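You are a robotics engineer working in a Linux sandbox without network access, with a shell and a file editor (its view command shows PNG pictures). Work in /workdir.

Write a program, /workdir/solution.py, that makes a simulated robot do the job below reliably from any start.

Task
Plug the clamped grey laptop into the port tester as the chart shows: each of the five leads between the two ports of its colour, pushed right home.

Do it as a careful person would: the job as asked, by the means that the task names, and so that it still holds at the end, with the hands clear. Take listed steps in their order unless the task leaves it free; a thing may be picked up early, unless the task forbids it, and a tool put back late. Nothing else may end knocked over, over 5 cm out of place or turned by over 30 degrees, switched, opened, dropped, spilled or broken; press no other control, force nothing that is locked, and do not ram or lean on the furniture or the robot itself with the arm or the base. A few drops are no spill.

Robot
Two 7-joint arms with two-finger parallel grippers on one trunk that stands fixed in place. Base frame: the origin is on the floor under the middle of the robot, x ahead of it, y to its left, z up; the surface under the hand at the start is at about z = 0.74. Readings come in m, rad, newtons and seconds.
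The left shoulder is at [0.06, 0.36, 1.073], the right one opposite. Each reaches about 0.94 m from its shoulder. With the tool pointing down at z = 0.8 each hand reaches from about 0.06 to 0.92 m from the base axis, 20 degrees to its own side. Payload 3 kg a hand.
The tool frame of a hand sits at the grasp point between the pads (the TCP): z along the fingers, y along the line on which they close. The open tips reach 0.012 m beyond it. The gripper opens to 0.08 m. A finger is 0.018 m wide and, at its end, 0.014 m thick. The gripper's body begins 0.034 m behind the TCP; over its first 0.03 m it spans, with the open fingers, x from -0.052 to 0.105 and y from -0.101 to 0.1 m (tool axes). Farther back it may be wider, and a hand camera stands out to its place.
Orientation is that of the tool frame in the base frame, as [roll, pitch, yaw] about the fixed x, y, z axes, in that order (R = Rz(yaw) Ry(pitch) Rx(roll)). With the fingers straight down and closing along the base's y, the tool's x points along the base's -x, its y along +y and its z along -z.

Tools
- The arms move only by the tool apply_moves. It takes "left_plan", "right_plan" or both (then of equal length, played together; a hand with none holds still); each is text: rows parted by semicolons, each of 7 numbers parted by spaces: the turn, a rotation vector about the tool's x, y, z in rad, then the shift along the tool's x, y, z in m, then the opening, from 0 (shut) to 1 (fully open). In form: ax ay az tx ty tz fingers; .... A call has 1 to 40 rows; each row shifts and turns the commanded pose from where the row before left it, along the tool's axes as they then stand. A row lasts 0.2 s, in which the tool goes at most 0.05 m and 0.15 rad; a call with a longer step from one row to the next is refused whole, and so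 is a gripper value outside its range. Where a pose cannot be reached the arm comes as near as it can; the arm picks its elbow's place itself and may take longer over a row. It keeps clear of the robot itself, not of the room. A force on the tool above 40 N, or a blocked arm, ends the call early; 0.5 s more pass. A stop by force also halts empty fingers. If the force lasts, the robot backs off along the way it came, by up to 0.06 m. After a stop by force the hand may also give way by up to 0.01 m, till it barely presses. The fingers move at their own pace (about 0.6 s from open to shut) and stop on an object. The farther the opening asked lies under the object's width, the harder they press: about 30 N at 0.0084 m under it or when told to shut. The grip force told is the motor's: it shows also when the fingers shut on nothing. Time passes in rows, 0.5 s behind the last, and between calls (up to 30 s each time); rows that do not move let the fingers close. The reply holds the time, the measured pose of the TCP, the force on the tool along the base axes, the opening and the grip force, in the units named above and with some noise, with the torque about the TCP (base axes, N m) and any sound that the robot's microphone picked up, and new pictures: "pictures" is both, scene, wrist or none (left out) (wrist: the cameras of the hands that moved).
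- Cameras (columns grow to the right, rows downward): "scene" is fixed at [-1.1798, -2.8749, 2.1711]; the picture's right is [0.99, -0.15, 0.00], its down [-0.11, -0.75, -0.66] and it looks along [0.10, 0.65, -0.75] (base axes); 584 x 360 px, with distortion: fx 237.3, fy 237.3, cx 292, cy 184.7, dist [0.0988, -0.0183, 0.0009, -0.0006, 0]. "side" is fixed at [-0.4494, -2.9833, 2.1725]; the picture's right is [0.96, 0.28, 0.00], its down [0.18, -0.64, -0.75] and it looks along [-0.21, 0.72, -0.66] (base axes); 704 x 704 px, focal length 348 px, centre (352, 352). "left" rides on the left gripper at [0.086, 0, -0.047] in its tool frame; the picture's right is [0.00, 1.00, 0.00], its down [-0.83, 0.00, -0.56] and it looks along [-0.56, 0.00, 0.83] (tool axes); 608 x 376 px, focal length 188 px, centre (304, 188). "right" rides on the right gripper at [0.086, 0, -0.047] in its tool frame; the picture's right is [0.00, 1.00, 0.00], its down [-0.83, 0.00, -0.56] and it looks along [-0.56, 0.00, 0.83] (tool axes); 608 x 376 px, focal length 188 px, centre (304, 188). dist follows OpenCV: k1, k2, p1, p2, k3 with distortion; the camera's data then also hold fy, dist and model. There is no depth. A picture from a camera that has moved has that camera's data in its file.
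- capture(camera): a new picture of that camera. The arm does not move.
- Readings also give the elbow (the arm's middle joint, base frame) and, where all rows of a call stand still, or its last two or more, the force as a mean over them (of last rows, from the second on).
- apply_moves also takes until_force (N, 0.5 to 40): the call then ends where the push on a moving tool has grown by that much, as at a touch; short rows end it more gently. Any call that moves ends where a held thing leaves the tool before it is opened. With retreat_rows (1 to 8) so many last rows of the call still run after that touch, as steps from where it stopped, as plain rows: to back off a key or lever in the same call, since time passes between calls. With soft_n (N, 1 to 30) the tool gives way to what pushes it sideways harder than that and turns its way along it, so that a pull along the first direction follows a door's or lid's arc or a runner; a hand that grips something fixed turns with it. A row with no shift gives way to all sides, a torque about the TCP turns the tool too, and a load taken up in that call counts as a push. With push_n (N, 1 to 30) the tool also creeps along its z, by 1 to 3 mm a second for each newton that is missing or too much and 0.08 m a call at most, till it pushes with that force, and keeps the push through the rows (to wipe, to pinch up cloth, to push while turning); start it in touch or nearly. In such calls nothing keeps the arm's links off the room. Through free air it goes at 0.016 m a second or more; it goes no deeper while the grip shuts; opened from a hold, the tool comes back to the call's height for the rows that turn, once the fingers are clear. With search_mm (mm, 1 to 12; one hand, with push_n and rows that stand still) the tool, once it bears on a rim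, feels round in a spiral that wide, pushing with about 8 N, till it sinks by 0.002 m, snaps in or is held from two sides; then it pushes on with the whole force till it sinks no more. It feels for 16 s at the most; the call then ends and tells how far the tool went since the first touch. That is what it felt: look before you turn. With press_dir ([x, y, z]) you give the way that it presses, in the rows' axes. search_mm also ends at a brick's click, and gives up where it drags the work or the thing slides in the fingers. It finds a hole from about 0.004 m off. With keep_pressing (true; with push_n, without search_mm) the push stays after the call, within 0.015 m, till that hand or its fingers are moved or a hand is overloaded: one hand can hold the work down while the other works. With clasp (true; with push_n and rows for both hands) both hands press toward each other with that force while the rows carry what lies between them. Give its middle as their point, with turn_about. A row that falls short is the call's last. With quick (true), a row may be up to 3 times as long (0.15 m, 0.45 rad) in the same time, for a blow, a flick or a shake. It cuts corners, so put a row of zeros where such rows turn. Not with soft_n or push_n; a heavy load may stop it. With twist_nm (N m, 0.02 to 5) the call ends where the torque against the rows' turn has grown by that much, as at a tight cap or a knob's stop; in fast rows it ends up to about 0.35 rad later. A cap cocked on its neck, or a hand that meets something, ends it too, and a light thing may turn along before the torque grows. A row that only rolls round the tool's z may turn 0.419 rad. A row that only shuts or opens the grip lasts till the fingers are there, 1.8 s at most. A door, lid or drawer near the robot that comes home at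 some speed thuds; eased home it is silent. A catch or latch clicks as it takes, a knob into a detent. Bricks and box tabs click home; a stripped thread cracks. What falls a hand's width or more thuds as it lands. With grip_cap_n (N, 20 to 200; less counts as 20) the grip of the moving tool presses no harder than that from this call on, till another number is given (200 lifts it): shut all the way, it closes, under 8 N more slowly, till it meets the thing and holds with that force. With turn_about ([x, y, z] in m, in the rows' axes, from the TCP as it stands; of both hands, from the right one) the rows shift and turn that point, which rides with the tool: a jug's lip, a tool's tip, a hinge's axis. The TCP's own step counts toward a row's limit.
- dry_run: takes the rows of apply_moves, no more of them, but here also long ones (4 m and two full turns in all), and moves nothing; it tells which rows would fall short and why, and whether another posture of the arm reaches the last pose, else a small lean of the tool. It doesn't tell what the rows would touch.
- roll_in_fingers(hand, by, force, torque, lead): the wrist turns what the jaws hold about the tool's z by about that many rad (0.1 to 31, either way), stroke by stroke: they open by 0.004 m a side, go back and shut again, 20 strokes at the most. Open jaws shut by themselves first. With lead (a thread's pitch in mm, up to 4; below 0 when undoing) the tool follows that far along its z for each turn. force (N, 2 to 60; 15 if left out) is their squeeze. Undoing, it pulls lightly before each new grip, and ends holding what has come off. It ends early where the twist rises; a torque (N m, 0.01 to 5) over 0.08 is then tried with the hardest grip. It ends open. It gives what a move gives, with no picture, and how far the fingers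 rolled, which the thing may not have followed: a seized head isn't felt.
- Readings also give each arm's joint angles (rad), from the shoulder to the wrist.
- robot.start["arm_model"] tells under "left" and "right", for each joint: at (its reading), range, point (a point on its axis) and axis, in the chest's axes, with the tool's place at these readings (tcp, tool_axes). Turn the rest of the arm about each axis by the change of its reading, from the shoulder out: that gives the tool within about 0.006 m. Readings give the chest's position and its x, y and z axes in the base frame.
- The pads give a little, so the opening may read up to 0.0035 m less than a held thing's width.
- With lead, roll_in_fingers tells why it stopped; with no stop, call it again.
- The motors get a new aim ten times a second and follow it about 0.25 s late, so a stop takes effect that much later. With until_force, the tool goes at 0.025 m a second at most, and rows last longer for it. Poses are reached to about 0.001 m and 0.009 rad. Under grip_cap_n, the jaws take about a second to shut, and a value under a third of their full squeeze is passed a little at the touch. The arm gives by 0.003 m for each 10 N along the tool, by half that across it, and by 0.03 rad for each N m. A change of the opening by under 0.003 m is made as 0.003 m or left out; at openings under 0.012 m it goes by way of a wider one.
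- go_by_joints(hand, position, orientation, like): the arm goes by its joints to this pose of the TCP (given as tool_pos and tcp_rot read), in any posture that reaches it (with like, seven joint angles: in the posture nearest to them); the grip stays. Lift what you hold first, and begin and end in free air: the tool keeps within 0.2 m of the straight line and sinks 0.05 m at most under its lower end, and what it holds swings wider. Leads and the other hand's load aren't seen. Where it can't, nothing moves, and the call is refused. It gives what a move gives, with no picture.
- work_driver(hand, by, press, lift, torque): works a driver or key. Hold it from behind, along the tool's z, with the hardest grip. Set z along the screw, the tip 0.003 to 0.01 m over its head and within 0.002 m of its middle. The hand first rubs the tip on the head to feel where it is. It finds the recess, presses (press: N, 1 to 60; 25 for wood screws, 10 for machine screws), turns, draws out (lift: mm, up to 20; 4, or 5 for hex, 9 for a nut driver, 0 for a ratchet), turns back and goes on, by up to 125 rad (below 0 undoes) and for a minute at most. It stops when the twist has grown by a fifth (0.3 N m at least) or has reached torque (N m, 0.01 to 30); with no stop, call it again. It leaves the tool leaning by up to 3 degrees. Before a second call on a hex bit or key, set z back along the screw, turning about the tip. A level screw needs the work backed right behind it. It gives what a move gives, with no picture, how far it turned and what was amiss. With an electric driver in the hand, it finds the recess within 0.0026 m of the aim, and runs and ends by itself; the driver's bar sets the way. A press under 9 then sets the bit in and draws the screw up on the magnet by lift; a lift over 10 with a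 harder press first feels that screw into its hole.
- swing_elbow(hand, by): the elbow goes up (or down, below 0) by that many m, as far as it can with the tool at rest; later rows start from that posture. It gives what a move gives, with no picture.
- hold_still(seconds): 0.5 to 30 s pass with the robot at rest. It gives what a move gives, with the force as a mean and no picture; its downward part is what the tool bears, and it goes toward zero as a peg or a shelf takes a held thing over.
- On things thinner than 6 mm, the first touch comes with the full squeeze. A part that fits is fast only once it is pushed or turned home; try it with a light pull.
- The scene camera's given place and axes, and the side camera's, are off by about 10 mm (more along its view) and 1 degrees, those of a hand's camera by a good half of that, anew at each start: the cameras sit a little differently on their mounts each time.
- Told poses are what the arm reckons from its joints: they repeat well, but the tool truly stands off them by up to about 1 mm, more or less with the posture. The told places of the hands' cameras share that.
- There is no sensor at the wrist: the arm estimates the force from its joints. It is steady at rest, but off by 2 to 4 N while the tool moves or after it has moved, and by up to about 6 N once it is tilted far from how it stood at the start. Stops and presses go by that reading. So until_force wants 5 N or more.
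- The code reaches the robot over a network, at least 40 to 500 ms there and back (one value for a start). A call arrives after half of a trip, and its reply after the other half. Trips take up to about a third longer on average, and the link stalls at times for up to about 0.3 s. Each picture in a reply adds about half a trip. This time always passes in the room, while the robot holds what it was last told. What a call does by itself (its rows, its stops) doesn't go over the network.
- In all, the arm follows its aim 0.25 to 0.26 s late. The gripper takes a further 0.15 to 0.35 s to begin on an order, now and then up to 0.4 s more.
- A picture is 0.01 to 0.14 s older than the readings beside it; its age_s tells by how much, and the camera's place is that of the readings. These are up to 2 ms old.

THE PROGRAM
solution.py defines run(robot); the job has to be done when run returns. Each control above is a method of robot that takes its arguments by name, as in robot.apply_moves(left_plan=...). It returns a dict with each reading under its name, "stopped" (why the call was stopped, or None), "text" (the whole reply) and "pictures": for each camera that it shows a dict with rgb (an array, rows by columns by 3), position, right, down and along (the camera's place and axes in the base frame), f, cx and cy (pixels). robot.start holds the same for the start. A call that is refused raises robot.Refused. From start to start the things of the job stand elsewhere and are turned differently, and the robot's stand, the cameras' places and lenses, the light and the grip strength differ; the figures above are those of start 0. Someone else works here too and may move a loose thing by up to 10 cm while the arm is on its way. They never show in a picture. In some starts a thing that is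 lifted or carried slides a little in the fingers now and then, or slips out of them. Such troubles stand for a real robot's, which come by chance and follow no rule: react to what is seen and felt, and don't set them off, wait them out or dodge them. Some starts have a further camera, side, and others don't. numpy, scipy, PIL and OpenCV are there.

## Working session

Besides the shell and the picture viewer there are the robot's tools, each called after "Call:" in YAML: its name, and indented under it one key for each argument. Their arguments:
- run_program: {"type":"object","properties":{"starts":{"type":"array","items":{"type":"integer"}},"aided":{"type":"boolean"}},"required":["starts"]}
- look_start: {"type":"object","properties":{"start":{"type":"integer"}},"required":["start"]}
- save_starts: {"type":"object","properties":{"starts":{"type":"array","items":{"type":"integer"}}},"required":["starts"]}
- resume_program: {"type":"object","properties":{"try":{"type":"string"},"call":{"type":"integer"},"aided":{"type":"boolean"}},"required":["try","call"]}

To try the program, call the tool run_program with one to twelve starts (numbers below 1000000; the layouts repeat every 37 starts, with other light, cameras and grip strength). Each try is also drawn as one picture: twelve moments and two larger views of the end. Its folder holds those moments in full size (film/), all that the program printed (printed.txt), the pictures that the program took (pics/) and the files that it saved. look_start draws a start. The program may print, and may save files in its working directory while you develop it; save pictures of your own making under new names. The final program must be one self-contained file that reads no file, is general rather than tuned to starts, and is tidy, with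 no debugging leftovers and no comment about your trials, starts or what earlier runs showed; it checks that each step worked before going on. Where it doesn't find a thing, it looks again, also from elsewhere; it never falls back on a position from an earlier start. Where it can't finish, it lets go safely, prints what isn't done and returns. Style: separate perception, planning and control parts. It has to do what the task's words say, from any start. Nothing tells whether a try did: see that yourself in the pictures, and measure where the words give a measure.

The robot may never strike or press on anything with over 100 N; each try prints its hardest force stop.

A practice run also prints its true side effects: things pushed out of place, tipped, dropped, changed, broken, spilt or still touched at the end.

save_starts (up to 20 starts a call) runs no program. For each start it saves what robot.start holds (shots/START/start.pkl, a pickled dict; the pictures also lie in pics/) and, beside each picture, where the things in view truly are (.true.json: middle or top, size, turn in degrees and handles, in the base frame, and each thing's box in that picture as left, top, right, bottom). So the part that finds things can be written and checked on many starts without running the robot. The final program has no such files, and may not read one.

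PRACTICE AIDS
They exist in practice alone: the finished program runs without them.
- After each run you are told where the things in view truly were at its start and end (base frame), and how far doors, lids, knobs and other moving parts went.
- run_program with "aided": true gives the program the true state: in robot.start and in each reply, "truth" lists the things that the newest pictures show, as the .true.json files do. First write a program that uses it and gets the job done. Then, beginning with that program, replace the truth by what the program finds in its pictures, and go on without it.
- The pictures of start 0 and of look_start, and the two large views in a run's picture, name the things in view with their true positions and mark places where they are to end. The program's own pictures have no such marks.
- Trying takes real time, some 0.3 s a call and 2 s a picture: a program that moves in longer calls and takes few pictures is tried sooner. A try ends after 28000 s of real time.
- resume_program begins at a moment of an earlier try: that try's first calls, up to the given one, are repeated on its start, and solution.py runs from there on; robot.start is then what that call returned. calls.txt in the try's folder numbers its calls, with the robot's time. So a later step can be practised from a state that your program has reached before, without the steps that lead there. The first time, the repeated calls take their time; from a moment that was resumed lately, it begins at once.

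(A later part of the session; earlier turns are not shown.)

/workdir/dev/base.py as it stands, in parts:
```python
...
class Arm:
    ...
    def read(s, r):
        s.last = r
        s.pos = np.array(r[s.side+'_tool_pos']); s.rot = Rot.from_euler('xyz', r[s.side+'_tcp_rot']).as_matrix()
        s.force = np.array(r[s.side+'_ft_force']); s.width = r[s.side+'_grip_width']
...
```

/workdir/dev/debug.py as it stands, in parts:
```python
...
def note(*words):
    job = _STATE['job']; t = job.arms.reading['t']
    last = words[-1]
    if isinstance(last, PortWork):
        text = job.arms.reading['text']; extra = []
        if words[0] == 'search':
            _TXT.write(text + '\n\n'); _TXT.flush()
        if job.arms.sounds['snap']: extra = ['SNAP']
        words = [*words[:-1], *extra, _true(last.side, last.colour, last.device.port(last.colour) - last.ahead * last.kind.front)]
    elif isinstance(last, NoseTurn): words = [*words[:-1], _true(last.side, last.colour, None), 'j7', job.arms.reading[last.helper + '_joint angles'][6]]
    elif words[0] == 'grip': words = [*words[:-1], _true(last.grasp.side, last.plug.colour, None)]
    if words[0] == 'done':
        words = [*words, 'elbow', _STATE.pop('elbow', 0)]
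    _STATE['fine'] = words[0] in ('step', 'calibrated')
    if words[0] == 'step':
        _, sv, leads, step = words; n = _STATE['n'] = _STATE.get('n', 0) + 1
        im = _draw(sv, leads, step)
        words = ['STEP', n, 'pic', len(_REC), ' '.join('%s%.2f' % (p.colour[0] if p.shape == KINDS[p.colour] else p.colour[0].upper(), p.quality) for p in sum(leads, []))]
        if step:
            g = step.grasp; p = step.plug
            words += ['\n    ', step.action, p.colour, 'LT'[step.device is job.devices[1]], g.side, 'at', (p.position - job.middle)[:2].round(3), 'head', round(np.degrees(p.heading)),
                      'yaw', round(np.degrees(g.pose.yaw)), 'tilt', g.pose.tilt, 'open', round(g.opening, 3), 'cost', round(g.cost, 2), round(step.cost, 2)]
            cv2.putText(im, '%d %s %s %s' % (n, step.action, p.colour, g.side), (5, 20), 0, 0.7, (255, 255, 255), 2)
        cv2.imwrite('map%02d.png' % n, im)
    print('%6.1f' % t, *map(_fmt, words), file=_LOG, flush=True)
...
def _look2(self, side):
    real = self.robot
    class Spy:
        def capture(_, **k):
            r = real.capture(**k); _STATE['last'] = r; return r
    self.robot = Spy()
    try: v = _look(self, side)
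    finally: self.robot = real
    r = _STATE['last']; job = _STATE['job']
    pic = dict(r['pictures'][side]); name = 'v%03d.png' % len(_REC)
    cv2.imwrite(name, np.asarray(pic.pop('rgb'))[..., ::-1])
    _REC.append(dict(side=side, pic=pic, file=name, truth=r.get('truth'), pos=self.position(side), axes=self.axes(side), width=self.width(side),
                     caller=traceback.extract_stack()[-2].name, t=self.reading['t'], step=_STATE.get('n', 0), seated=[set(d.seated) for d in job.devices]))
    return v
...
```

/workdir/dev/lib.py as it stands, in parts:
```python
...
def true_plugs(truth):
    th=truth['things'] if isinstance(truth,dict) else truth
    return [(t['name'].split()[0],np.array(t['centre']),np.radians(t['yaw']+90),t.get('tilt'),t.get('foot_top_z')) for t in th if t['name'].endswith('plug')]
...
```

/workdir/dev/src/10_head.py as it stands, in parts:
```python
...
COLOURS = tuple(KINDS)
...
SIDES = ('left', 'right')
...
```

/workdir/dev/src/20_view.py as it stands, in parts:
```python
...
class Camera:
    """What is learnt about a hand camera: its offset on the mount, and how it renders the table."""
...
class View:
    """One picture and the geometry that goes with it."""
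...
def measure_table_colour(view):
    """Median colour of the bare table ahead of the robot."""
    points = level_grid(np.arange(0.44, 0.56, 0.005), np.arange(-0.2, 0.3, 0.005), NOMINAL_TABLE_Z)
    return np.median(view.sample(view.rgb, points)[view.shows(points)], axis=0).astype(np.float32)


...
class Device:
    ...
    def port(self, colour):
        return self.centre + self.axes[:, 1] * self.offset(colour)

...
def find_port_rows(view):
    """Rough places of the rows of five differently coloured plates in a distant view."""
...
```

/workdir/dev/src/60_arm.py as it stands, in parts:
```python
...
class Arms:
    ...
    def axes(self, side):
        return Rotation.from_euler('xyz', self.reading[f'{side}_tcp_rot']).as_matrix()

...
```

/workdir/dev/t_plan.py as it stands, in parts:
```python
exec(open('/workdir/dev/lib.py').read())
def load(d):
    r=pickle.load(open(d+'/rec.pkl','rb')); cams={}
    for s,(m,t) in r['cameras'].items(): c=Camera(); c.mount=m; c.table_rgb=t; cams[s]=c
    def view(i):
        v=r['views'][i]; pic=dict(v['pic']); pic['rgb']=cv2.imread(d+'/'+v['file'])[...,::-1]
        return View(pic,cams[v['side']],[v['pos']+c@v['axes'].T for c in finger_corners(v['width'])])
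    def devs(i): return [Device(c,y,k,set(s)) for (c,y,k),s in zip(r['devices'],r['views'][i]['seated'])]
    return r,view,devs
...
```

```bash
cd /workdir; grep -n "STEP 1[23] \|STEP 14 " runs/019_start26/log.txt | head; awk '/STEP 13 /,/STEP 15 /' runs/019_start26/log.txt | cut -c1-230; awk '/STEP 26 /,/STEP 27 /' runs/019_start26/log.txt | cut -c1-230
```

```text
97: 449.9 STEP 12 pic 72 b0.82 R0.99 w0.96 w0.96 g0.96 
109: 525.1 STEP 13 pic 82 b0.67 w0.96 w0.95 g0.96 
123: 571.4 STEP 14 pic 88 b0.74 r0.79 w0.96 w0.96 g0.95 
 525.1 STEP 13 pic 82 b0.67 w0.96 w0.95 g0.96 
     insert blue L left at [-0.091 0.005] head -114 yaw -96 tilt 0 open 0.033 cost 3.95 4.78
 530.6 close up 0.7346 [0.4 1.3 0] 1.313 0.1047
 534.5 down [-0.2 0.3 1.1] None 0.4
 536.0 grip 0.0133 [-0.2 0.3 1.2] {v83 hand -0 -4 p-12 ext10}
 541.3 STOP run stopped in row 8 (left hand): the force on the tool passed its limit at 49 N (the readings are from after the stop); the commanded pose is now the measured one
 543.0 STOP run stopped in row 2 (left hand): the force on the tool passed its limit at 58 N (the readings are from after the stop); the commanded pose is now the measured one
 544.1 HEARD pop
 550.2 laid 0.0133 stop 5 (left changed by as much
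 553.6 done False {'pop': 1} elbow 0.2821
 556.4 port red 1
 556.4 port yellow 1
 556.4 port red 0.01486
 568.7 port yellow 1
 571.4 STEP 14 pic 88 b0.74 r0.79 w0.96 w0.96 g0.95 
     drag red T left at [-0.101 0.151] head 24 yaw -60 tilt 0 open 0.015 cost 0.15 3.76
 580.3 down [0.3 -0.3 0.5] None 1
 581.8 grip 0 [0.3 -0.3 0.6] {v88 hand 46 -4 p-8 ext12}
 585.6 done False {} elbow 0.3502
 588.4 STEP 15 pic 91 b0.74 r0.80 w0.96 w0.96 g0.96 
 845.7 STEP 26 pic 134 g0.96 
     insert green T right at [-0.254 -0.133] head -72 yaw -72 tilt 0 open 0.021 cost 0.26 0.28
 850.5 HEARD pop, thud, thud
 850.5 close up 0.9366 [-6.7 -2.1 0] 6.995 -0.1047
 853.8 done False {'pop': 1} elbow 0.347
 856.8 port red 0.7129
 856.8 port yellow 1
 856.8 port red 1
 856.8 port white 1
 856.8 port yellow 1
 869.2 firm [4.5 -0 -3.8] {v137 hand -1 -20 p61 port 2.9 -1.4 -18.2 ext35}
 883.3 firm [0.7 1.1 -2.8] {v138 hand -2 -2 p0 port -1.6 0.6 0.8 ext1}
 898.0 firm [-0.9 0.2 -2.2] {v139 hand 1 -3 p1 port 0.0 -0.5 -0.2 ext1}
 911.2 firm [2.6 -0.2 -2.7] {v140 hand -2 -3 p1 port 0.3 -0.5 -0.2 ext0}
 924.5 firm [0.5 0.1 -1.9] {v141 hand -0 -3 p0 port -0.2 -0.5 -0.2 ext1}
 930.6 STEP 27 pic 144 b0.95 b0.92 g0.94 
```

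```bash
cd /workdir; cat > dev/mont.py <<'E'
import sys,cv2,numpy as np
# usage: mont.py dir cols scale file...
d=sys.argv[1]; cols=int(sys.argv[2]); s=float(sys.argv[3]); ims=[]
for f in sys.argv[4:]:
    name=f
    if f[0]=='v' and f[1:].isdigit(): f='v%03d.png'%int(f[1:])
    if f[0]=='m' and f[1:].isdigit(): f='map%02d.png'%int(f[1:])
    im=cv2.imread(d+'/'+f)
    if f[0]=='v': im=im[::-1,::-1].copy(); im=np.clip(im*1.4,0,255).astype(np.uint8)
    im=cv2.resize(im,None,fx=s,fy=s,interpolation=cv2.INTER_CUBIC if s>1 else cv2.INTER_AREA)
    cv2.putText(im,name,(5,im.shape[0]-8),0,0.6,(255,255,0),2); ims.append(im)
h=max(i.shape[0] for i in ims); w=max(i.shape[1] for i in ims); rows=-(-len(ims)//cols)
out=np.zeros((rows*h,cols*w,3),np.uint8)
for k,i in enumerate(ims): out[k//cols*h:k//cols*h+i.shape[0],k%cols*w:k%cols*w+i.shape[1]]=i
cv2.imwrite('/workdir/view/a.png',out)
E
python3 dev/mont.py runs/019_start26 2 1.2 v12 v13 v80 v81 v86 v87
```

```text
(no output)
```

View /workdir/view/a.png

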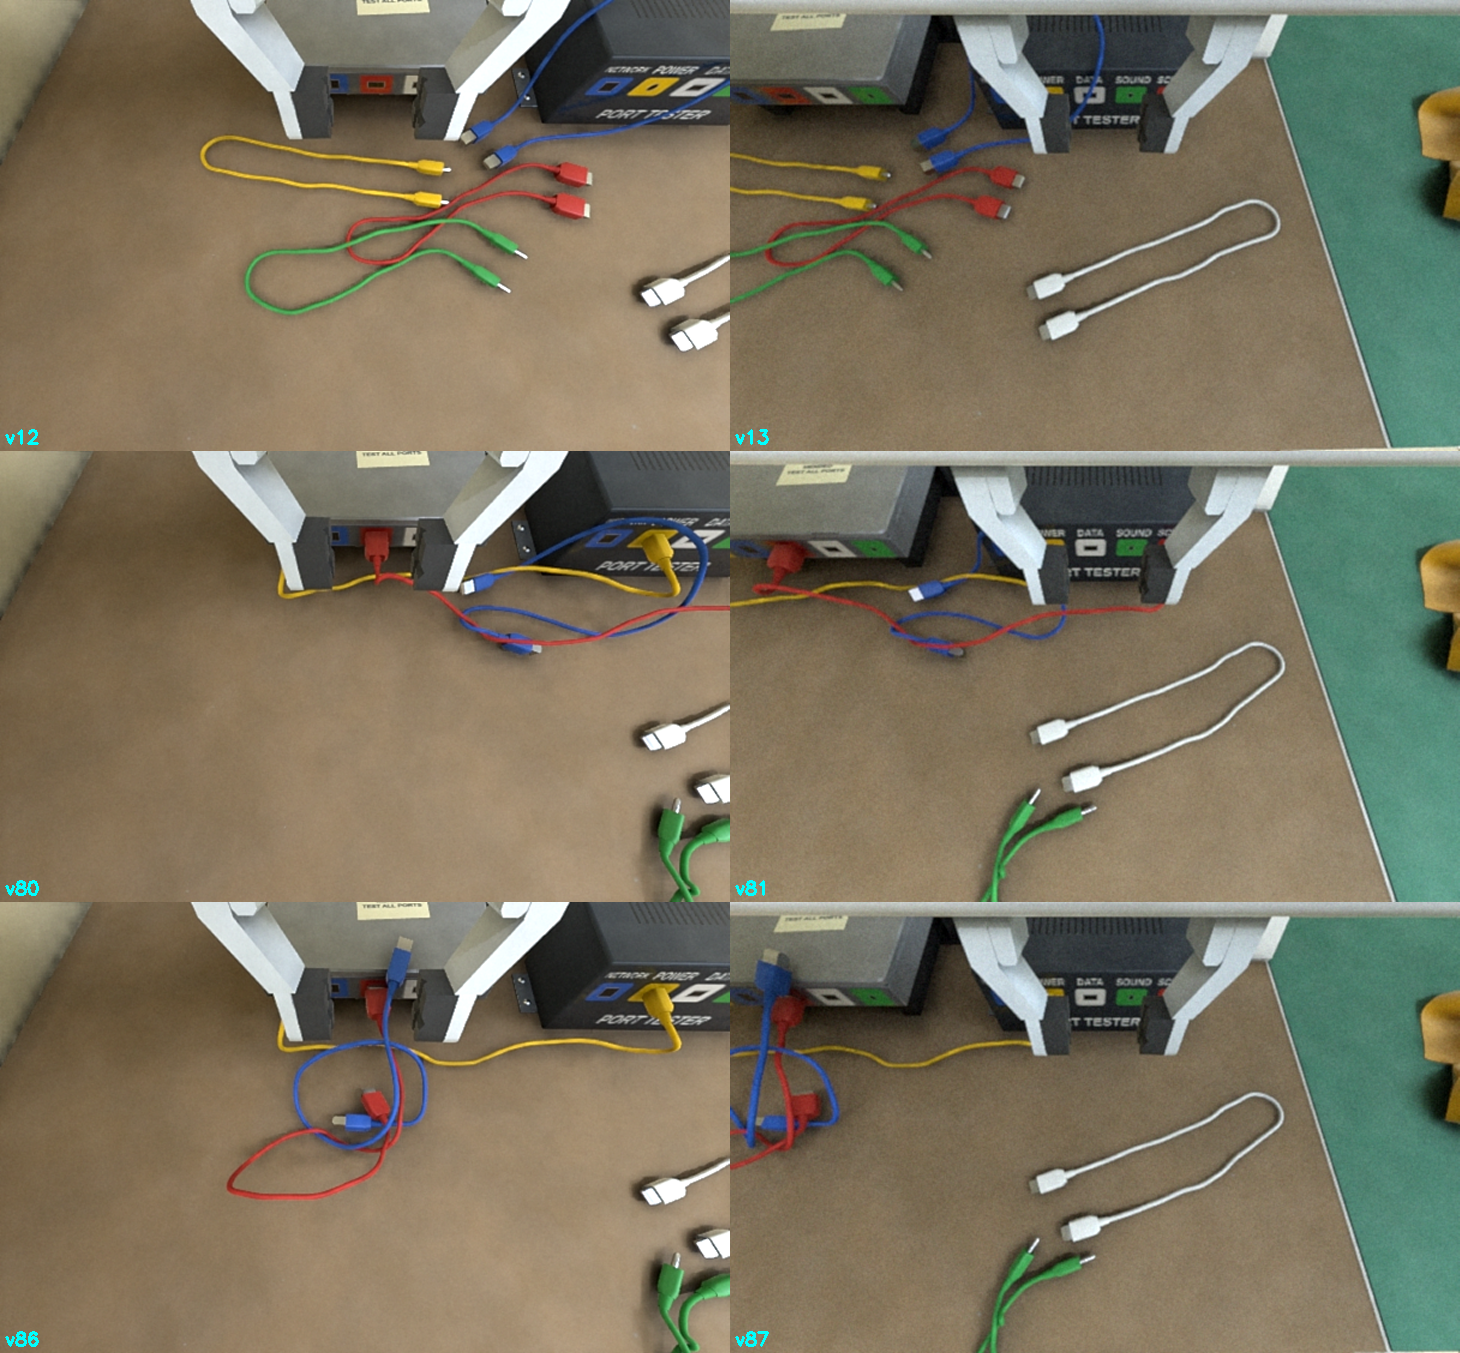

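```bash
cd /workdir; head -62 runs/019_start26/log.txt | cut -c1-200 | grep -v "down\|close up\|done" ; python3 dev/mont.py runs/019_start26 2 1.2 v15 v16 v19 v20 v22 v23 v37 v38
```

```text
  15.4 calibrated left 23 [0.7271 0.1261 0.7912] -0.01791 [0.005 0.0025 0.0128 0.0051 -0.0108 -0.001]
  15.4 calibrated right 19 [0.7282 -0.1795 0.7922] -0.001978 [0.0056 0.0021 -0.0023 -0.0034 -0.0104 0.0072]
  21.1 restored right [0.3 0.4 0 1.9 0.1 1.1 0.2] True None
  21.1 STEP 1 pic 14 y0.96 y0.95 b0.92 r0.96 r0.95 w0.97 w0.96 g0.92 g0.91 
     drag blue L right at [-0.048 0.012] head 120 yaw -77 tilt 0.15 open 0.014 cost 1.35 4.04
  31.1 grip 0.0031 [0.7 0 1.6] {v14 hand -39 -7 p5 ext4}
  43.1 laid 0.0031 None
  53.6 restored right [0.3 0.4 0 1.9 0.1 1.1 0.2] True None
  53.6 STEP 2 pic 17 y0.95 y0.95 b0.89 r0.89 r0.88 w0.97 w0.96 g0.92 g0.82 
     park yellow L left at [-0.062 0.094] head -99 yaw 36 tilt 0.3 open 0.046 cost 1.68 3.11
  64.0 grip 0.0109 [-0.5 0.1 1.2] {v18 hand 6 -10 p0 ext0}
  71.7 laid 0.0109 stop 21 (left hand): the arm was blocked (forearm on somethi
  80.6 restored left [0.4 0.5 -0 1.8 0.1 1.1 0.3] True None
  80.6 STEP 3 pic 21 y0.92 y0.66 b0.89 r0.90 r0.89 w0.97 w0.95 g0.93 g0.84 
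     drag red L left at [-0.067 -0.054] head -108 yaw -88 tilt 0.15 open 0.015 cost 0.22 2.69
  91.4 grip 0.0027 [0.8 -0 0.8] {v21 hand 40 -9 p0 ext0}
  99.0 laid 0.0027 stop 5 (left changed by as much
 106.2 restored left [0.4 0.5 -0 1.8 0.1 1.1 0.3] True None
 106.2 STEP 4 pic 24 y0.86 b0.83 r0.92 r0.91 w0.97 w0.88 g0.93 g0.83 
     insert red T right at [-0.165 -0.13] head -84 yaw -62 tilt 0 open 0.041 cost 2.41 2.41
 116.7 grip 0.0215 [-0 -0.6 1] {v25 hand -3 -2 p-20 ext21}
 121.7 carried 0.0211 None {v26 hand -3 -2 p-20 port -42.0 0.5 6.8 ext21}
 142.3 search [-3.6 1.1 1.5] {v27 hand -4 -2 p-21 port -8.0 0.5 7.8 ext19}
 155.1 STEP 5 pic 30 y0.89 y0.74 b0.89 r0.70 w0.97 w0.95 g0.92 g0.87 
     insert yellow T right at [-0.175 0.106] head 138 yaw 138 tilt 0 open 0.023 cost 2.47 2.51
 168.4 grip 0.0109 [0.3 0.4 3.1] {v31 hand -1 -8 p-12 ext9}
 175.4 carried 0.0109 None {v32 hand -0 -8 p-11 port -40.2 0.5 2.8 ext9}
 189.8 search [-2.5 0.1 1.4] {v33 hand -1 -7 p-14 port -4.2 0.5 4.8 ext10}
 194.3 regrip [-3.4 -0.2 -1.2] {v34 hand -0 -0 p-13 port -4.2 -0.5 3.8 ext10}
 196.6 firm [-3.2 0 -1.2] {v35 hand -1 -0 p-13 port -4.2 -0.5 3.8 ext10}
 205.1 behind [-19.8 0.5 -6.5] SNAP {v36 hand 19 2 p-3 port -1.2 0.5 0.8 ext3}
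 211.8 STEP 6 pic 39 y0.96 b0.89 r0.70 w0.97 w0.96 g0.91 g0.88 
     insert yellow L left at [-0.122 0.1] head -132 yaw -150 tilt 0 open 0.029 cost 0.57 0.57
 224.7 grip 0.0113 [0.5 1.3 0.7] {v40 hand 4 -7 p1 ext1}
 232.1 carried 0.0113 None {v41 hand 3 -7 p1 port -35.6 -1.4 0.8 ext1}
 239.0 search [-3.7 0.5 -0.1] SNAP {v42 hand 4 -7 p0 port -0.6 -0.4 0.8 ext1}
 245.0 STEP 7 pic 45 b0.89 r0.70 w0.97 w0.96 g0.93 g0.87 
     drag green T left at [-0.181 0.04] head -120 yaw -104 tilt 0 open 0.01 cost 0.47 2.88
 256.9 grip 0.0023 [0.1 0.2 1.4] {v45 hand 40 -9 p0 ext0}
 264.3 laid 0.0023 None
 271.8 restored left [0.4 0.5 -0 1.8 0.1 1.1 0.3] True None
 271.8 STEP 8 pic 48 b0.87 r0.67 w0.97 w0.96 g0.90 
     drag red T left at [-0.089 -0.077] head -69 yaw -32 tilt 0 open 0.019 cost 0.3 4.5
```

View /workdir/view/a.png

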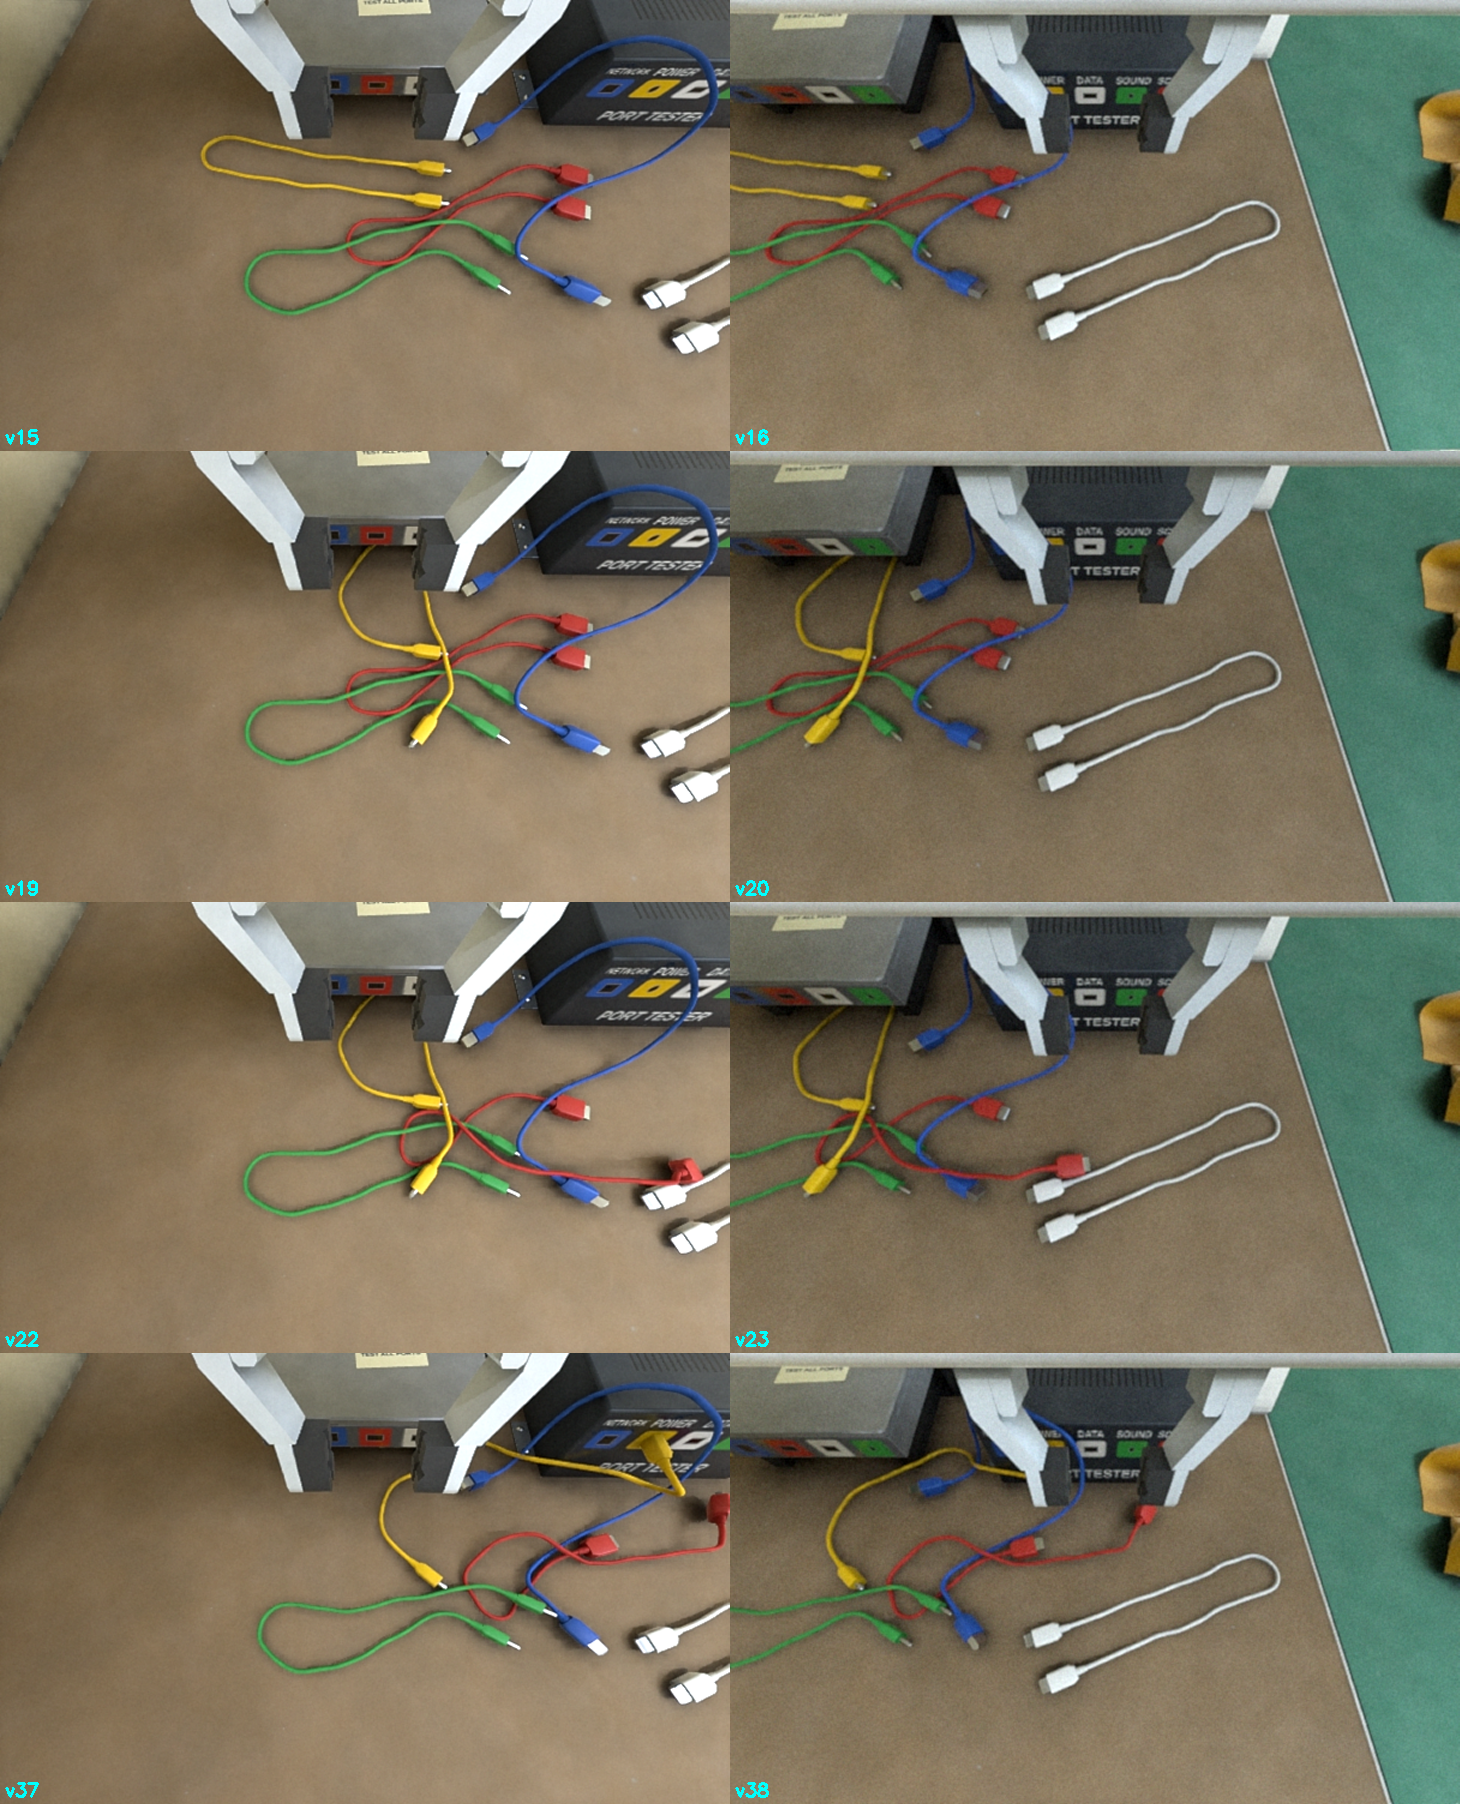

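```bash
cd /workdir; python3 dev/brief.py -b runs/019_start{1,18,27,32,24,2,35} | cut -c1-330
```

```text
== runs/019_start1
 8 v55 n4 inse whi L r [-.169 -.058] h114 y106 t0 c2.2 q0.82 H7 H7 H10 FAIL
12 v76 n1 inse whi T r [-.182 .056] h150 y123 t0 c5.5
13 v78 n1 inse whi T r [-.181 .055] h156 y156 t0 c6.1
14 v80 n1 inse whi T r [-.18 .055] h156 y156 t0 c6.2
15 v82 n1 inse whi T r [-.18 .055] h156 y156 t0 c6.2
16 v82 n6 drag whi T r [-.22 .048] h98 y128 t0 c14.4 q0.69 H13 H12 H11 FAIL
18 v89 n1 drag whi T r [-.223 .079] h42 y140 t0 c3.0 H10 H4 g0.0(12,-9 p10 e10) FAIL
== runs/019_start18
 2 v20 n9 inse yel L l [-.046 -.065] h-42 y-42 t.3 c1.0 q0.88 g0.0(13,-17 p4 e3) FAIL
 3 v24 n9 park yel L l [-.046 -.065] h-42 y-42 t.3 c2.3 q0.88 g0.0(12,-16 p4 e3) FAIL
13 v79 n1 drag red T l [-.034 .15] h-3 y-48 t15 c7.2
14 v81 n1 park red T l [-.171 .04] h-96 y-101 t0 c10.6
15 v83 n1 drag red T l [-.171 .04] h-96 y-98 t0 c7.2
16 v85 n1 drag red T l [-.171 .04] h-96 y-97 t0 c7.1
17 v85 n6 drag red T l [-.173 .035] h-99 y-98 t0 c10.6 H7 H8 H7 FAIL
18 v87 n1 drag red T l [-.035 .149] h-6 y-44 t0 c6.9
19 v89 n1 park red T l [-.171 .04] h-96 y-107 t0 c10.6
20 v91 n1 drag red T l [-.17 .04] h-96 y92 t0 c8.4
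21 v93 n1 drag red T l [-.17 .04] h-96 y91 t0 c8.3
23 v96 n1 inse red T r [-.165 -.082] h0 y0 t15 c6.5
24 v98 n1 inse red T r [-.166 -.079] h-39 y-39 t15 c7.1
25 v100 n1 inse red T r [-.164 -.078] h6 y17 t15 c5.3 q0.74 H10 H9 H5 <STOP pick stopped in row 2 (right hand): the force on the tool passed its limit at 68 N (the readings are from after the stop); th> g3.3(2,-21 p0) FAIL
26 v104 n1 park red T l [-.163 -.084] h9 y9 t0 c6.7
27 v106 n1 park red T l [-.165 -.083] h-27 y-18 t0 c9.0
28 v108 n1 park red T l [-.163 -.081] h-27 y-22 t0 c8.9
29 v110 n1 park red T l [-.163 -.081] h-27 y-27 t0 c8.9
30 v110 n6 drag red T l [-.122 -.076] h-53 y-43 t0 c11.6 q0.45 FAIL
31 v113 n0
32 v115 n0
33 v117 n0
34 v119 n0
35 v119 n6 drag red T l [-.169 -.026] h-31 y-152 t0 c8.6 g3.0(33,-6 p0 e2) <STOP lay_down stopped in row 19 (left hand): the force on the tool passed its limit at 42 N (the readings are from after the stop)> <HEARD pop> laid2.7 OK POP <port red 0.05766>
36 v124 n1 drag red L l [-.051 .162] h30 y37 t.3 c4.4 g2.7(73,-9 p0) <STOP lay_down stopped in row 7 (left hand): the force on the tool passed its limit at 57 N (the readings are from after the stop);> laid2.7 OK
37 v127 n1 drag red L l [-.11 .167] h21 y34 t0 c3.7 H4 g2.4(113,-11 p0) <STOP lay_down stopped in row 4 (left hand): the force on the tool passed its limit at 62 N (the readings are from after the stop);> laid2.4 OK
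42 v145 n1 inse red T r [-.241 .029] h0 y27 t15 c2.4 q0.80 g20.4(8,-8 p-2) c20.4(8,-9 p-2 e2) laid20.1 FAIL
43 v150 n0
44 v152 n0
45 v154 n0
46 v156 n0
48 v159 n1 inse red T r [-.217 -.04] h48 y48 t15 c4.4 q0.41 FAIL
49 v162 n1 park red T l [-.218 -.041] h48 y48 t0 c5.5
50 v164 n0
51 v166 n0
52 v168 n0
53 v168 n6 drag red T l [-.262 -.102] h-119 y-127 t0 c6.9 H5 g0.0(-37,-4 p18 e14) FAIL
54 v171 n0
55 v173 n0
56 v175 n0
57 v177 n0
== runs/019_start27
10 v57 n3 inse red L l [-.177 -.074] h57 y30 t0 c0.4 q0.98 g27.0(-1,-9 p-2) FAIL
== runs/019_start32
 1 v14 n10 inse blu L r [-.01 -.004] h126 y90 t0 c4.9 q0.99 H12 H12 H11 FAIL
 2 v17 n10 park blu L l [-.01 -.004] h126 y-81 t0 c5.1 q0.96 g14.3(-5,-8 p-2) laid14.2 OK <HEARD thud>
 6 v36 n8 inse blu T l [-.103 .043] h-36 y-36 t0 c2.1 q0.94 g15.9(-1,-6 p2 e5) c15.9(-1,-6 p2 e5) sear(-2,-5 p0 e2 @-10,2,-1) N10.9/14.2 T10.9/13.3(3,-6 p12 e11) N7.2/13.3 T7.2/14.4(2,-4 p12 e9) c14.4(1,-4 p1) sear! OK
 8 v54 n6 inse yel T l [-.165 .117] h-117 y-126 t15 c3.8 q0.54 FAIL
12 v73 n4 inse yel T l [-.066 .238] h30 y3 t.3 c1.3 q0.00 FAIL
16 v91 n1 inse gre T r [-.205 .131] h-48 y-30 t0 c0.7 q0.84 g0.0(10,-18 p9 e10) FAIL
19 v105 n0
20 v107 n0
21 v109 n0
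22 v111 n0
23 v111 n4 drag yel T l [-.131 .093] h-139 y31 t15 c6.7 g3.2(-48,-9 p0 e4) <STOP lay_down stopped in row 22 (left hand): the force on the tool passed its limit at 47 N (the readings are from after the stop)> laid3.1 OK
== runs/019_start24
 3 v26 n8 inse blu T l [-.088 -.152] h84 y39 t15 c2.4 q0.96 H8 H8 H10 FAIL
 4 v29 n8 drag blu L r [-.115 -.155] h78 y79 t0 c2.5 g2.3(37,-7 p0) laid2.3 OK <HEARD thud>
12 v68 n3 inse red L l [-.169 .114] h75 y86 t0 c3.7 q0.94 H7 H6 H7 FAIL
13 v71 n3 park red L r [-.17 .113] h78 y105 t0 c4.0 q0.95 H7 H8 H8 FAIL
15 v80 n2 inse red L l [-.172 .112] h81 y65 t.3 c5.0 q0.96 H4 g19.8(4,-11 p-2 e3) c19.8(5,-11 p-2 e3) sear(4,-11 p-8 e7 @-6,-1,3) N12.9/19.8 T12.9/10.6(2,-4 p12 e19) N3.3/10.6 T3.3/20.1(4,-4 p12 e9) c20.1(2,-4 p0) sear! OK
== runs/019_start2
 1 v14 n10 inse yel T l [-.076 -.025] h-114 y-78 t0 c1.4 q0.96 g11.0(0,-8 p0) c11.0(-0,-8 p0) sear! OK ELBOW0.4451
== runs/019_start35
 4 v32 n6 inse yel L l [-.069 -.009] h-63 y-99 t.3 c1.4 q0.88 g10.9(8,-10 p0) c10.9(8,-10 p0) sear(6,-11 p-5 e4 @-4,-1,3) N10.9/10.9 N10.9/10.9 N4.0/10.9 T4.0/10.2(2,-3 p11 e9) c10.2(1,-4 p0) sear! OK
10 v73 n0
11 v75 n0
12 v77 n0
13 v79 n0
17 v91 n0
```

```bash
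cd /workdir; python3 dev/brief.py runs/019_start18 | cut -c1-150 | head -13; python3 dev/mont.py runs/019_start18 2 1.1 v12 v13 v77 v78 v94 v95 v111 v112
```

```text
== runs/019_start18
 1 v14 n10 inse yel T l [-.097 -.037] h-126 y-117 t.3 c1.3 q0.88 g10.8(7,-9 p1) c10.8(8,-10 p1) sear! OK
 2 v20 n9 inse yel L l [-.046 -.065] h-42 y-42 t.3 c1.0 q0.88 g0.0(13,-17 p4 e3) FAIL
 3 v24 n9 park yel L l [-.046 -.065] h-42 y-42 t.3 c2.3 q0.88 g0.0(12,-16 p4 e3) FAIL
 4 v28 n9 drag yel L l [-.044 -.065] h-36 y-38 t0 c3.1 g2.7(83,-6 p5 e3) laid2.7 OK
 5 v31 n9 inse yel L l [-.104 -.037] h12 y12 t0 c0.4 q0.95 g11.1(0,-8 p0) c11.1(1,-8 p0) sear! OK
 6 v37 n8 inse blu L l [-.11 -.2] h114 y69 t0 c1.7 q0.97 g14.1(7,-5 p0) c14.1(6,-6 p9 e8) sear! OK
 7 v43 n7 inse blu T l [-.063 -.182] h-57 y-12 t.3 c2.5 q0.96 g14.1(7,-9 p0) c14.1(7,-8 p0) sear! OK
 8 v49 n6 inse red L l [-.132 .039] h-90 y-90 t0 c2.5 q0.94 H9 g20.4(2,-6 p0) c20.1(3,-8 p4 e2) sear! OK
 9 v55 n5 inse whi L l [-.236 -.033] h75 y75 t0 c0.3 q0.94 g16.2(1,-8 p0) c16.2(1,-8 p1) sear! OK
10 v61 n4 inse whi T r [-.184 -.05] h-18 y-27 t.3 c0.6 q0.73 g15.9(9,-10 p0) c15.9(8,-10 p3 e3) sear! OK
11 v67 n3 inse gre L l [-.246 .047] h-93 y-84 t0 c0.8 q0.96 g9.0(3,-8 p0) c9.0(4,-8 p-1) sear! OK
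12 v73 n2 inse gre T r [-.28 .049] h-90 y-54 t15 c1.3 q0.97 g9.0(5,-10 p0) c9.0(5,-9 p0) sear! OK
```

View /workdir/view/a.png

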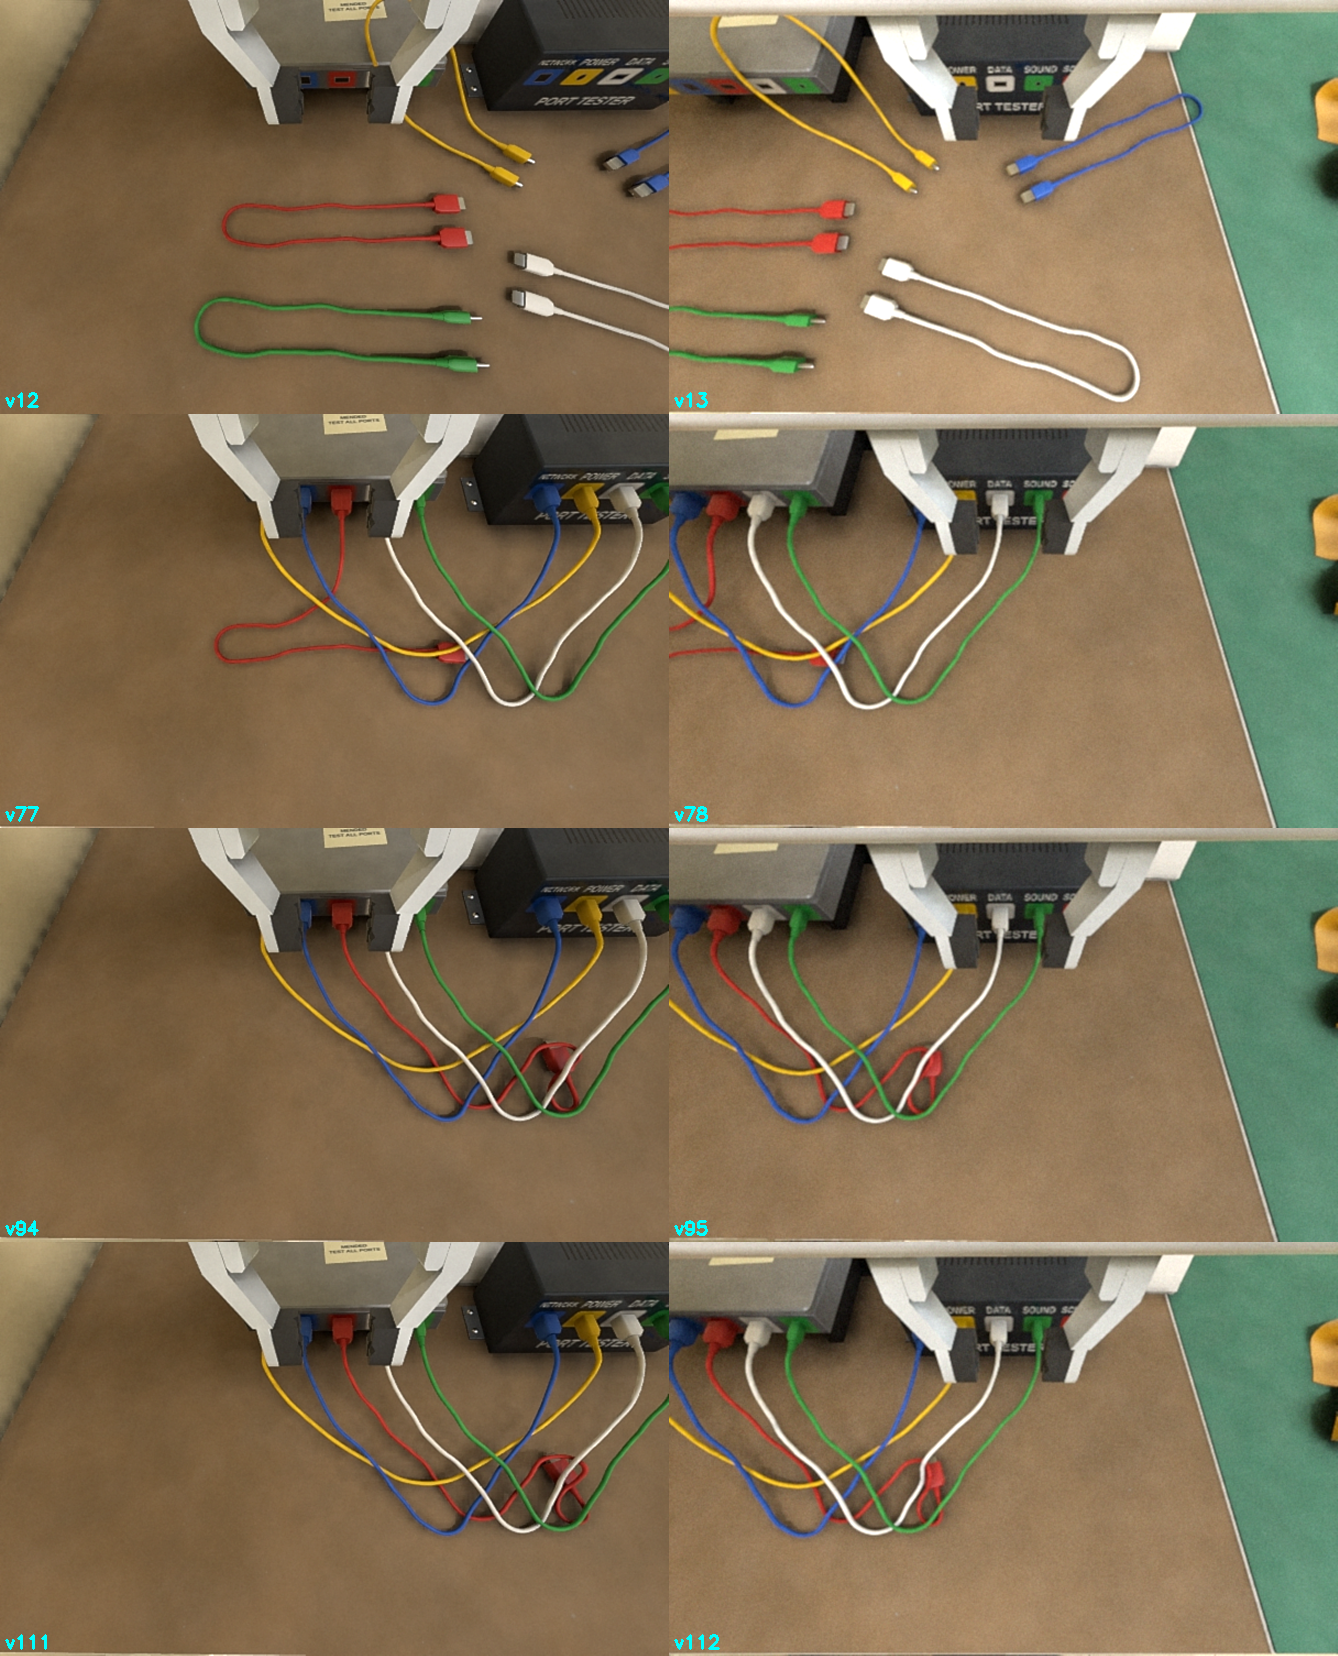

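```bash
cd /workdir; ls shots | tr '\n' ' '; cat dev/lib.py; ls shots/0; python3 - <<'E'
import json,glob
t=json.load(open(glob.glob('/workdir/shots/0/pics/*scene.true.json')[0]))
th=t['things'] if isinstance(t,dict) else t
for x in th:
    if any(k in x['name'] for k in('red','laptop','tester')): print({k:v for k,v in x.items() if k not in('box',)})
E
```

```text
0 1 10 11 12 13 14 15 16 17 18 19 2 20 21 22 23 24 25 26 27 28 29 3 30 31 32 33 34 35 36 4 5 6 7 8 9 import glob,pickle,json,time,sys
for _f in sorted(glob.glob('/workdir/dev/src/*.py')): exec(compile(open(_f).read(),_f,'exec'))
BGR={'yellow':(0,220,255),'blue':(255,90,30),'red':(30,30,255),'white':(255,255,255),'green':(40,220,40)}
def true_plugs(truth):
    th=truth['things'] if isinstance(truth,dict) else truth
    return [(t['name'].split()[0],np.array(t['centre']),np.radians(t['yaw']+90),t.get('tilt'),t.get('foot_top_z')) for t in th if t['name'].endswith('plug')]
def draw_survey(sv,plugs):
    im=np.zeros(sv.seen.shape+(3,),np.float32)+40*sv.seen[...,None]
    for c in COLOURS: im=np.maximum(im,sv.maps[c][...,None]*np.float32(BGR[c])*0.8)
    im=np.ascontiguousarray(im.astype(np.uint8))
    px=lambda p:tuple(int(v) for v in sv.cells(np.asarray(p))[::-1])
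    for p in plugs:
        cv2.arrowedLine(im,px(p.position),px(p.position+0.035*heading_vector(p.heading)),(255,0,255),1)
        if p.cord is not None:
            for q in p.cord[::2]: cv2.circle(im,px(q),0,(0,0,0),-1)
    return im[::-1,::-1].copy()
pics
start.pkl
{'name': 'red screen lead', 'centre': [0.514, 0.058, 0.743], 'corners': [[0.491, -0.06, 0.745], [0.529, -0.06, 0.745], [0.543, 0.15, 0.745], [0.498, 0.153, 0.745]], 'top_z': 0.747}
{'name': 'red screen plug', 'centre': [0.529, -0.08, 0.745], 'size': [0.021, 0.011, 0.045], 'yaw': -180.0, 'tilt': 90, 'foot_top_z': [0.74, 0.751]}
{'name': 'red screen plug', 'centre': [0.491, -0.08, 0.745], 'size': [0.021, 0.011, 0.045], 'yaw': -180.0, 'tilt': 90, 'foot_top_z': [0.74, 0.751]}
```

```bash
cd /workdir; cat > dev/t_order.py <<'E'
exec(open('/workdir/dev/lib.py').read())
def span(c,D):
    l,r=(d.port(c)-d.axes[:,0]*0.037 for d in D); s=np.linspace(0,1,41)[:,None]
    depth=np.sqrt(max(0,0.45**2-np.sum((l-r)**2))*3/16)
    return (l+s*(r-l)-4*depth*s*(1-s)*np.array([1,0,0]))[:,:2]
def sd(sp,p):
    d=np.linalg.norm(sp-p[:2],axis=1).min(); inside=sp[-1,1]<p[1]<sp[0,1] and p[0]>np.interp(p[1],sp[::-1,1],sp[::-1,0])
    return -d if inside else d
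def bur(sp,p):
    d=sd(sp,p); return np.interp(d,(-0.07,-0.03,0.025,0.045),(0.5,1,1,0))
tot=[];ims=[]
for s in range(37):
    st=pickle.load(open(f'/workdir/shots/{s}/start.pkl','rb')); D=None
    T={}
    for f in glob.glob(f'/workdir/shots/{s}/pics/*.true.json'):
        t=json.load(open(f))
        for c,p,*_ in true_plugs(t): T[c,tuple(p)]=p
    rows=[]
    for side in SIDES:
        v=View(st['pictures'][side],Camera()); v.camera.table_rgb=measure_table_colour(v); rows+=[find_port_rows(v)]
    D=[r for r in rows if len(r)==2]
    if not D: print(s,'no rows'); continue
    D=D[0]
    if abs(D[0].centre[1]-D[1].centre[1]-.305)>.02 or abs(D[0].centre[0]-D[1].centre[0])>.02: print(s,'bad rows'); continue
    P={c:[p for (k,_),p in T.items() if k==c] for c in COLOURS}
    B={(a,b):[bur(span(a,D),p) for p in P[b]] for a in COLOURS for b in COLOURS if a!=b}
    def cost(o): return sum(max(B[a,b][k] for a in o[:i]) for i,b in enumerate(o) if i for k in range(len(P[b])))
    def n(o,th): return sum(max(B[a,b][k] for a in o[:i])>th for i,b in enumerate(o) if i for k in range(len(P[b])))
    best=min(itertools.permutations(COLOURS),key=cost); old=tuple(sorted(COLOURS,key=lambda c:-max(p[0] for p in P[c])))
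    tot.append((n(best,.6),n(best,.3),n(old,.6)))
    print(s,''.join(c[0] for c in D[0].colours),''.join(c[0] for c in D[1].colours),''.join(c[0] for c in best),tot[-1],end=' | ')
print(np.mean(tot,0))
E
python3 dev/t_order.py
```

```text
0 gwrby rgwyb byrwg (np.int64(0), np.int64(2), np.int64(0)) | Traceback (most recent call last):
  File "/workdir/dev/t_order.py", line 29, in <module>
    best=min(itertools.permutations(COLOURS),key=cost); old=tuple(sorted(COLOURS,key=lambda c:-max(p[0] for p in P[c])))
                                                                  ~~~~~~^^^^^^^^^^^^^^^^^^^^^^^^^^^^^^^^^^^^^^^^^^^^^^^
  File "/workdir/dev/t_order.py", line 29, in <lambda>
    best=min(itertools.permutations(COLOURS),key=cost); old=tuple(sorted(COLOURS,key=lambda c:-max(p[0] for p in P[c])))
                                                                                               ~~~^^^^^^^^^^^^^^^^^^^^
ValueError: max() iterable argument is empty
```

```bash
cd /workdir; sed -i 's/-max(p\[0\] for p in P\[c\])/-max([p[0] for p in P[c]],default=0)/; s/tot.append((n(best,.6),n(best,.3),n(old,.6)))/tot.append((int(n(best,.6)),int(n(best,.3)),int(n(old,.6)),len(T)))/; s/print(s,..\.join(c\[0\] for c in D\[0\].colours),..\.join(c\[0\] for c in D\[1\].colours),/print(s,/' dev/t_order.py; python3 dev/t_order.py
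```

```text
0 byrwg (0, 2, 0, 10) | 1 byrwg (3, 4, 3, 7) | 2 ybrwg (2, 2, 2, 10) | 3 yrgbw (2, 2, 2, 10) | 4 yrbwg (3, 3, 2, 10) | 5 ybrwg (2, 2, 2, 10) | 6 ybrwg (1, 1, 3, 10) | 7 byrwg (4, 5, 4, 10) | 8 ybrwg (2, 3, 2, 10) | 9 ybrwg (2, 2, 2, 10) | 10 ybwrg (3, 4, 3, 10) | 11 ybrwg (2, 2, 2, 10) | 12 ybwrg (5, 5, 7, 10) | 13 grybw (3, 5, 5, 10) | 14 bad rows
15 rybwg (3, 4, 4, 8) | 16 wrybg (4, 4, 5, 9) | 17 ybrwg (2, 2, 2, 8) | 18 ybrwg (2, 2, 2, 10) | 19 ybrwg (2, 2, 3, 10) | 20 gybrw (2, 3, 3, 9) | 21 yrbwg (3, 3, 4, 10) | 22 no rows
23 yrbwg (0, 3, 3, 6) | 24 ybrwg (3, 3, 3, 10) | 25 ybwrg (2, 2, 3, 9) | 26 yrbwg (4, 6, 6, 10) | 27 yrbwg (1, 4, 2, 10) | 28 rbywg (2, 4, 2, 10) | 29 ybrwg (3, 3, 3, 7) | 30 ybrwg (2, 2, 2, 10) | 31 byrwg (2, 4, 2, 10) | 32 yrbwg (1, 4, 2, 7) | 33 byrgw (1, 3, 1, 10) | 34 ybrwg (1, 2, 1, 10) | 35 ybrwg (2, 3, 4, 10) | 36 ybrwg (2, 2, 2, 10) | [2.22857143 3.05714286 2.8        9.42857143]
```

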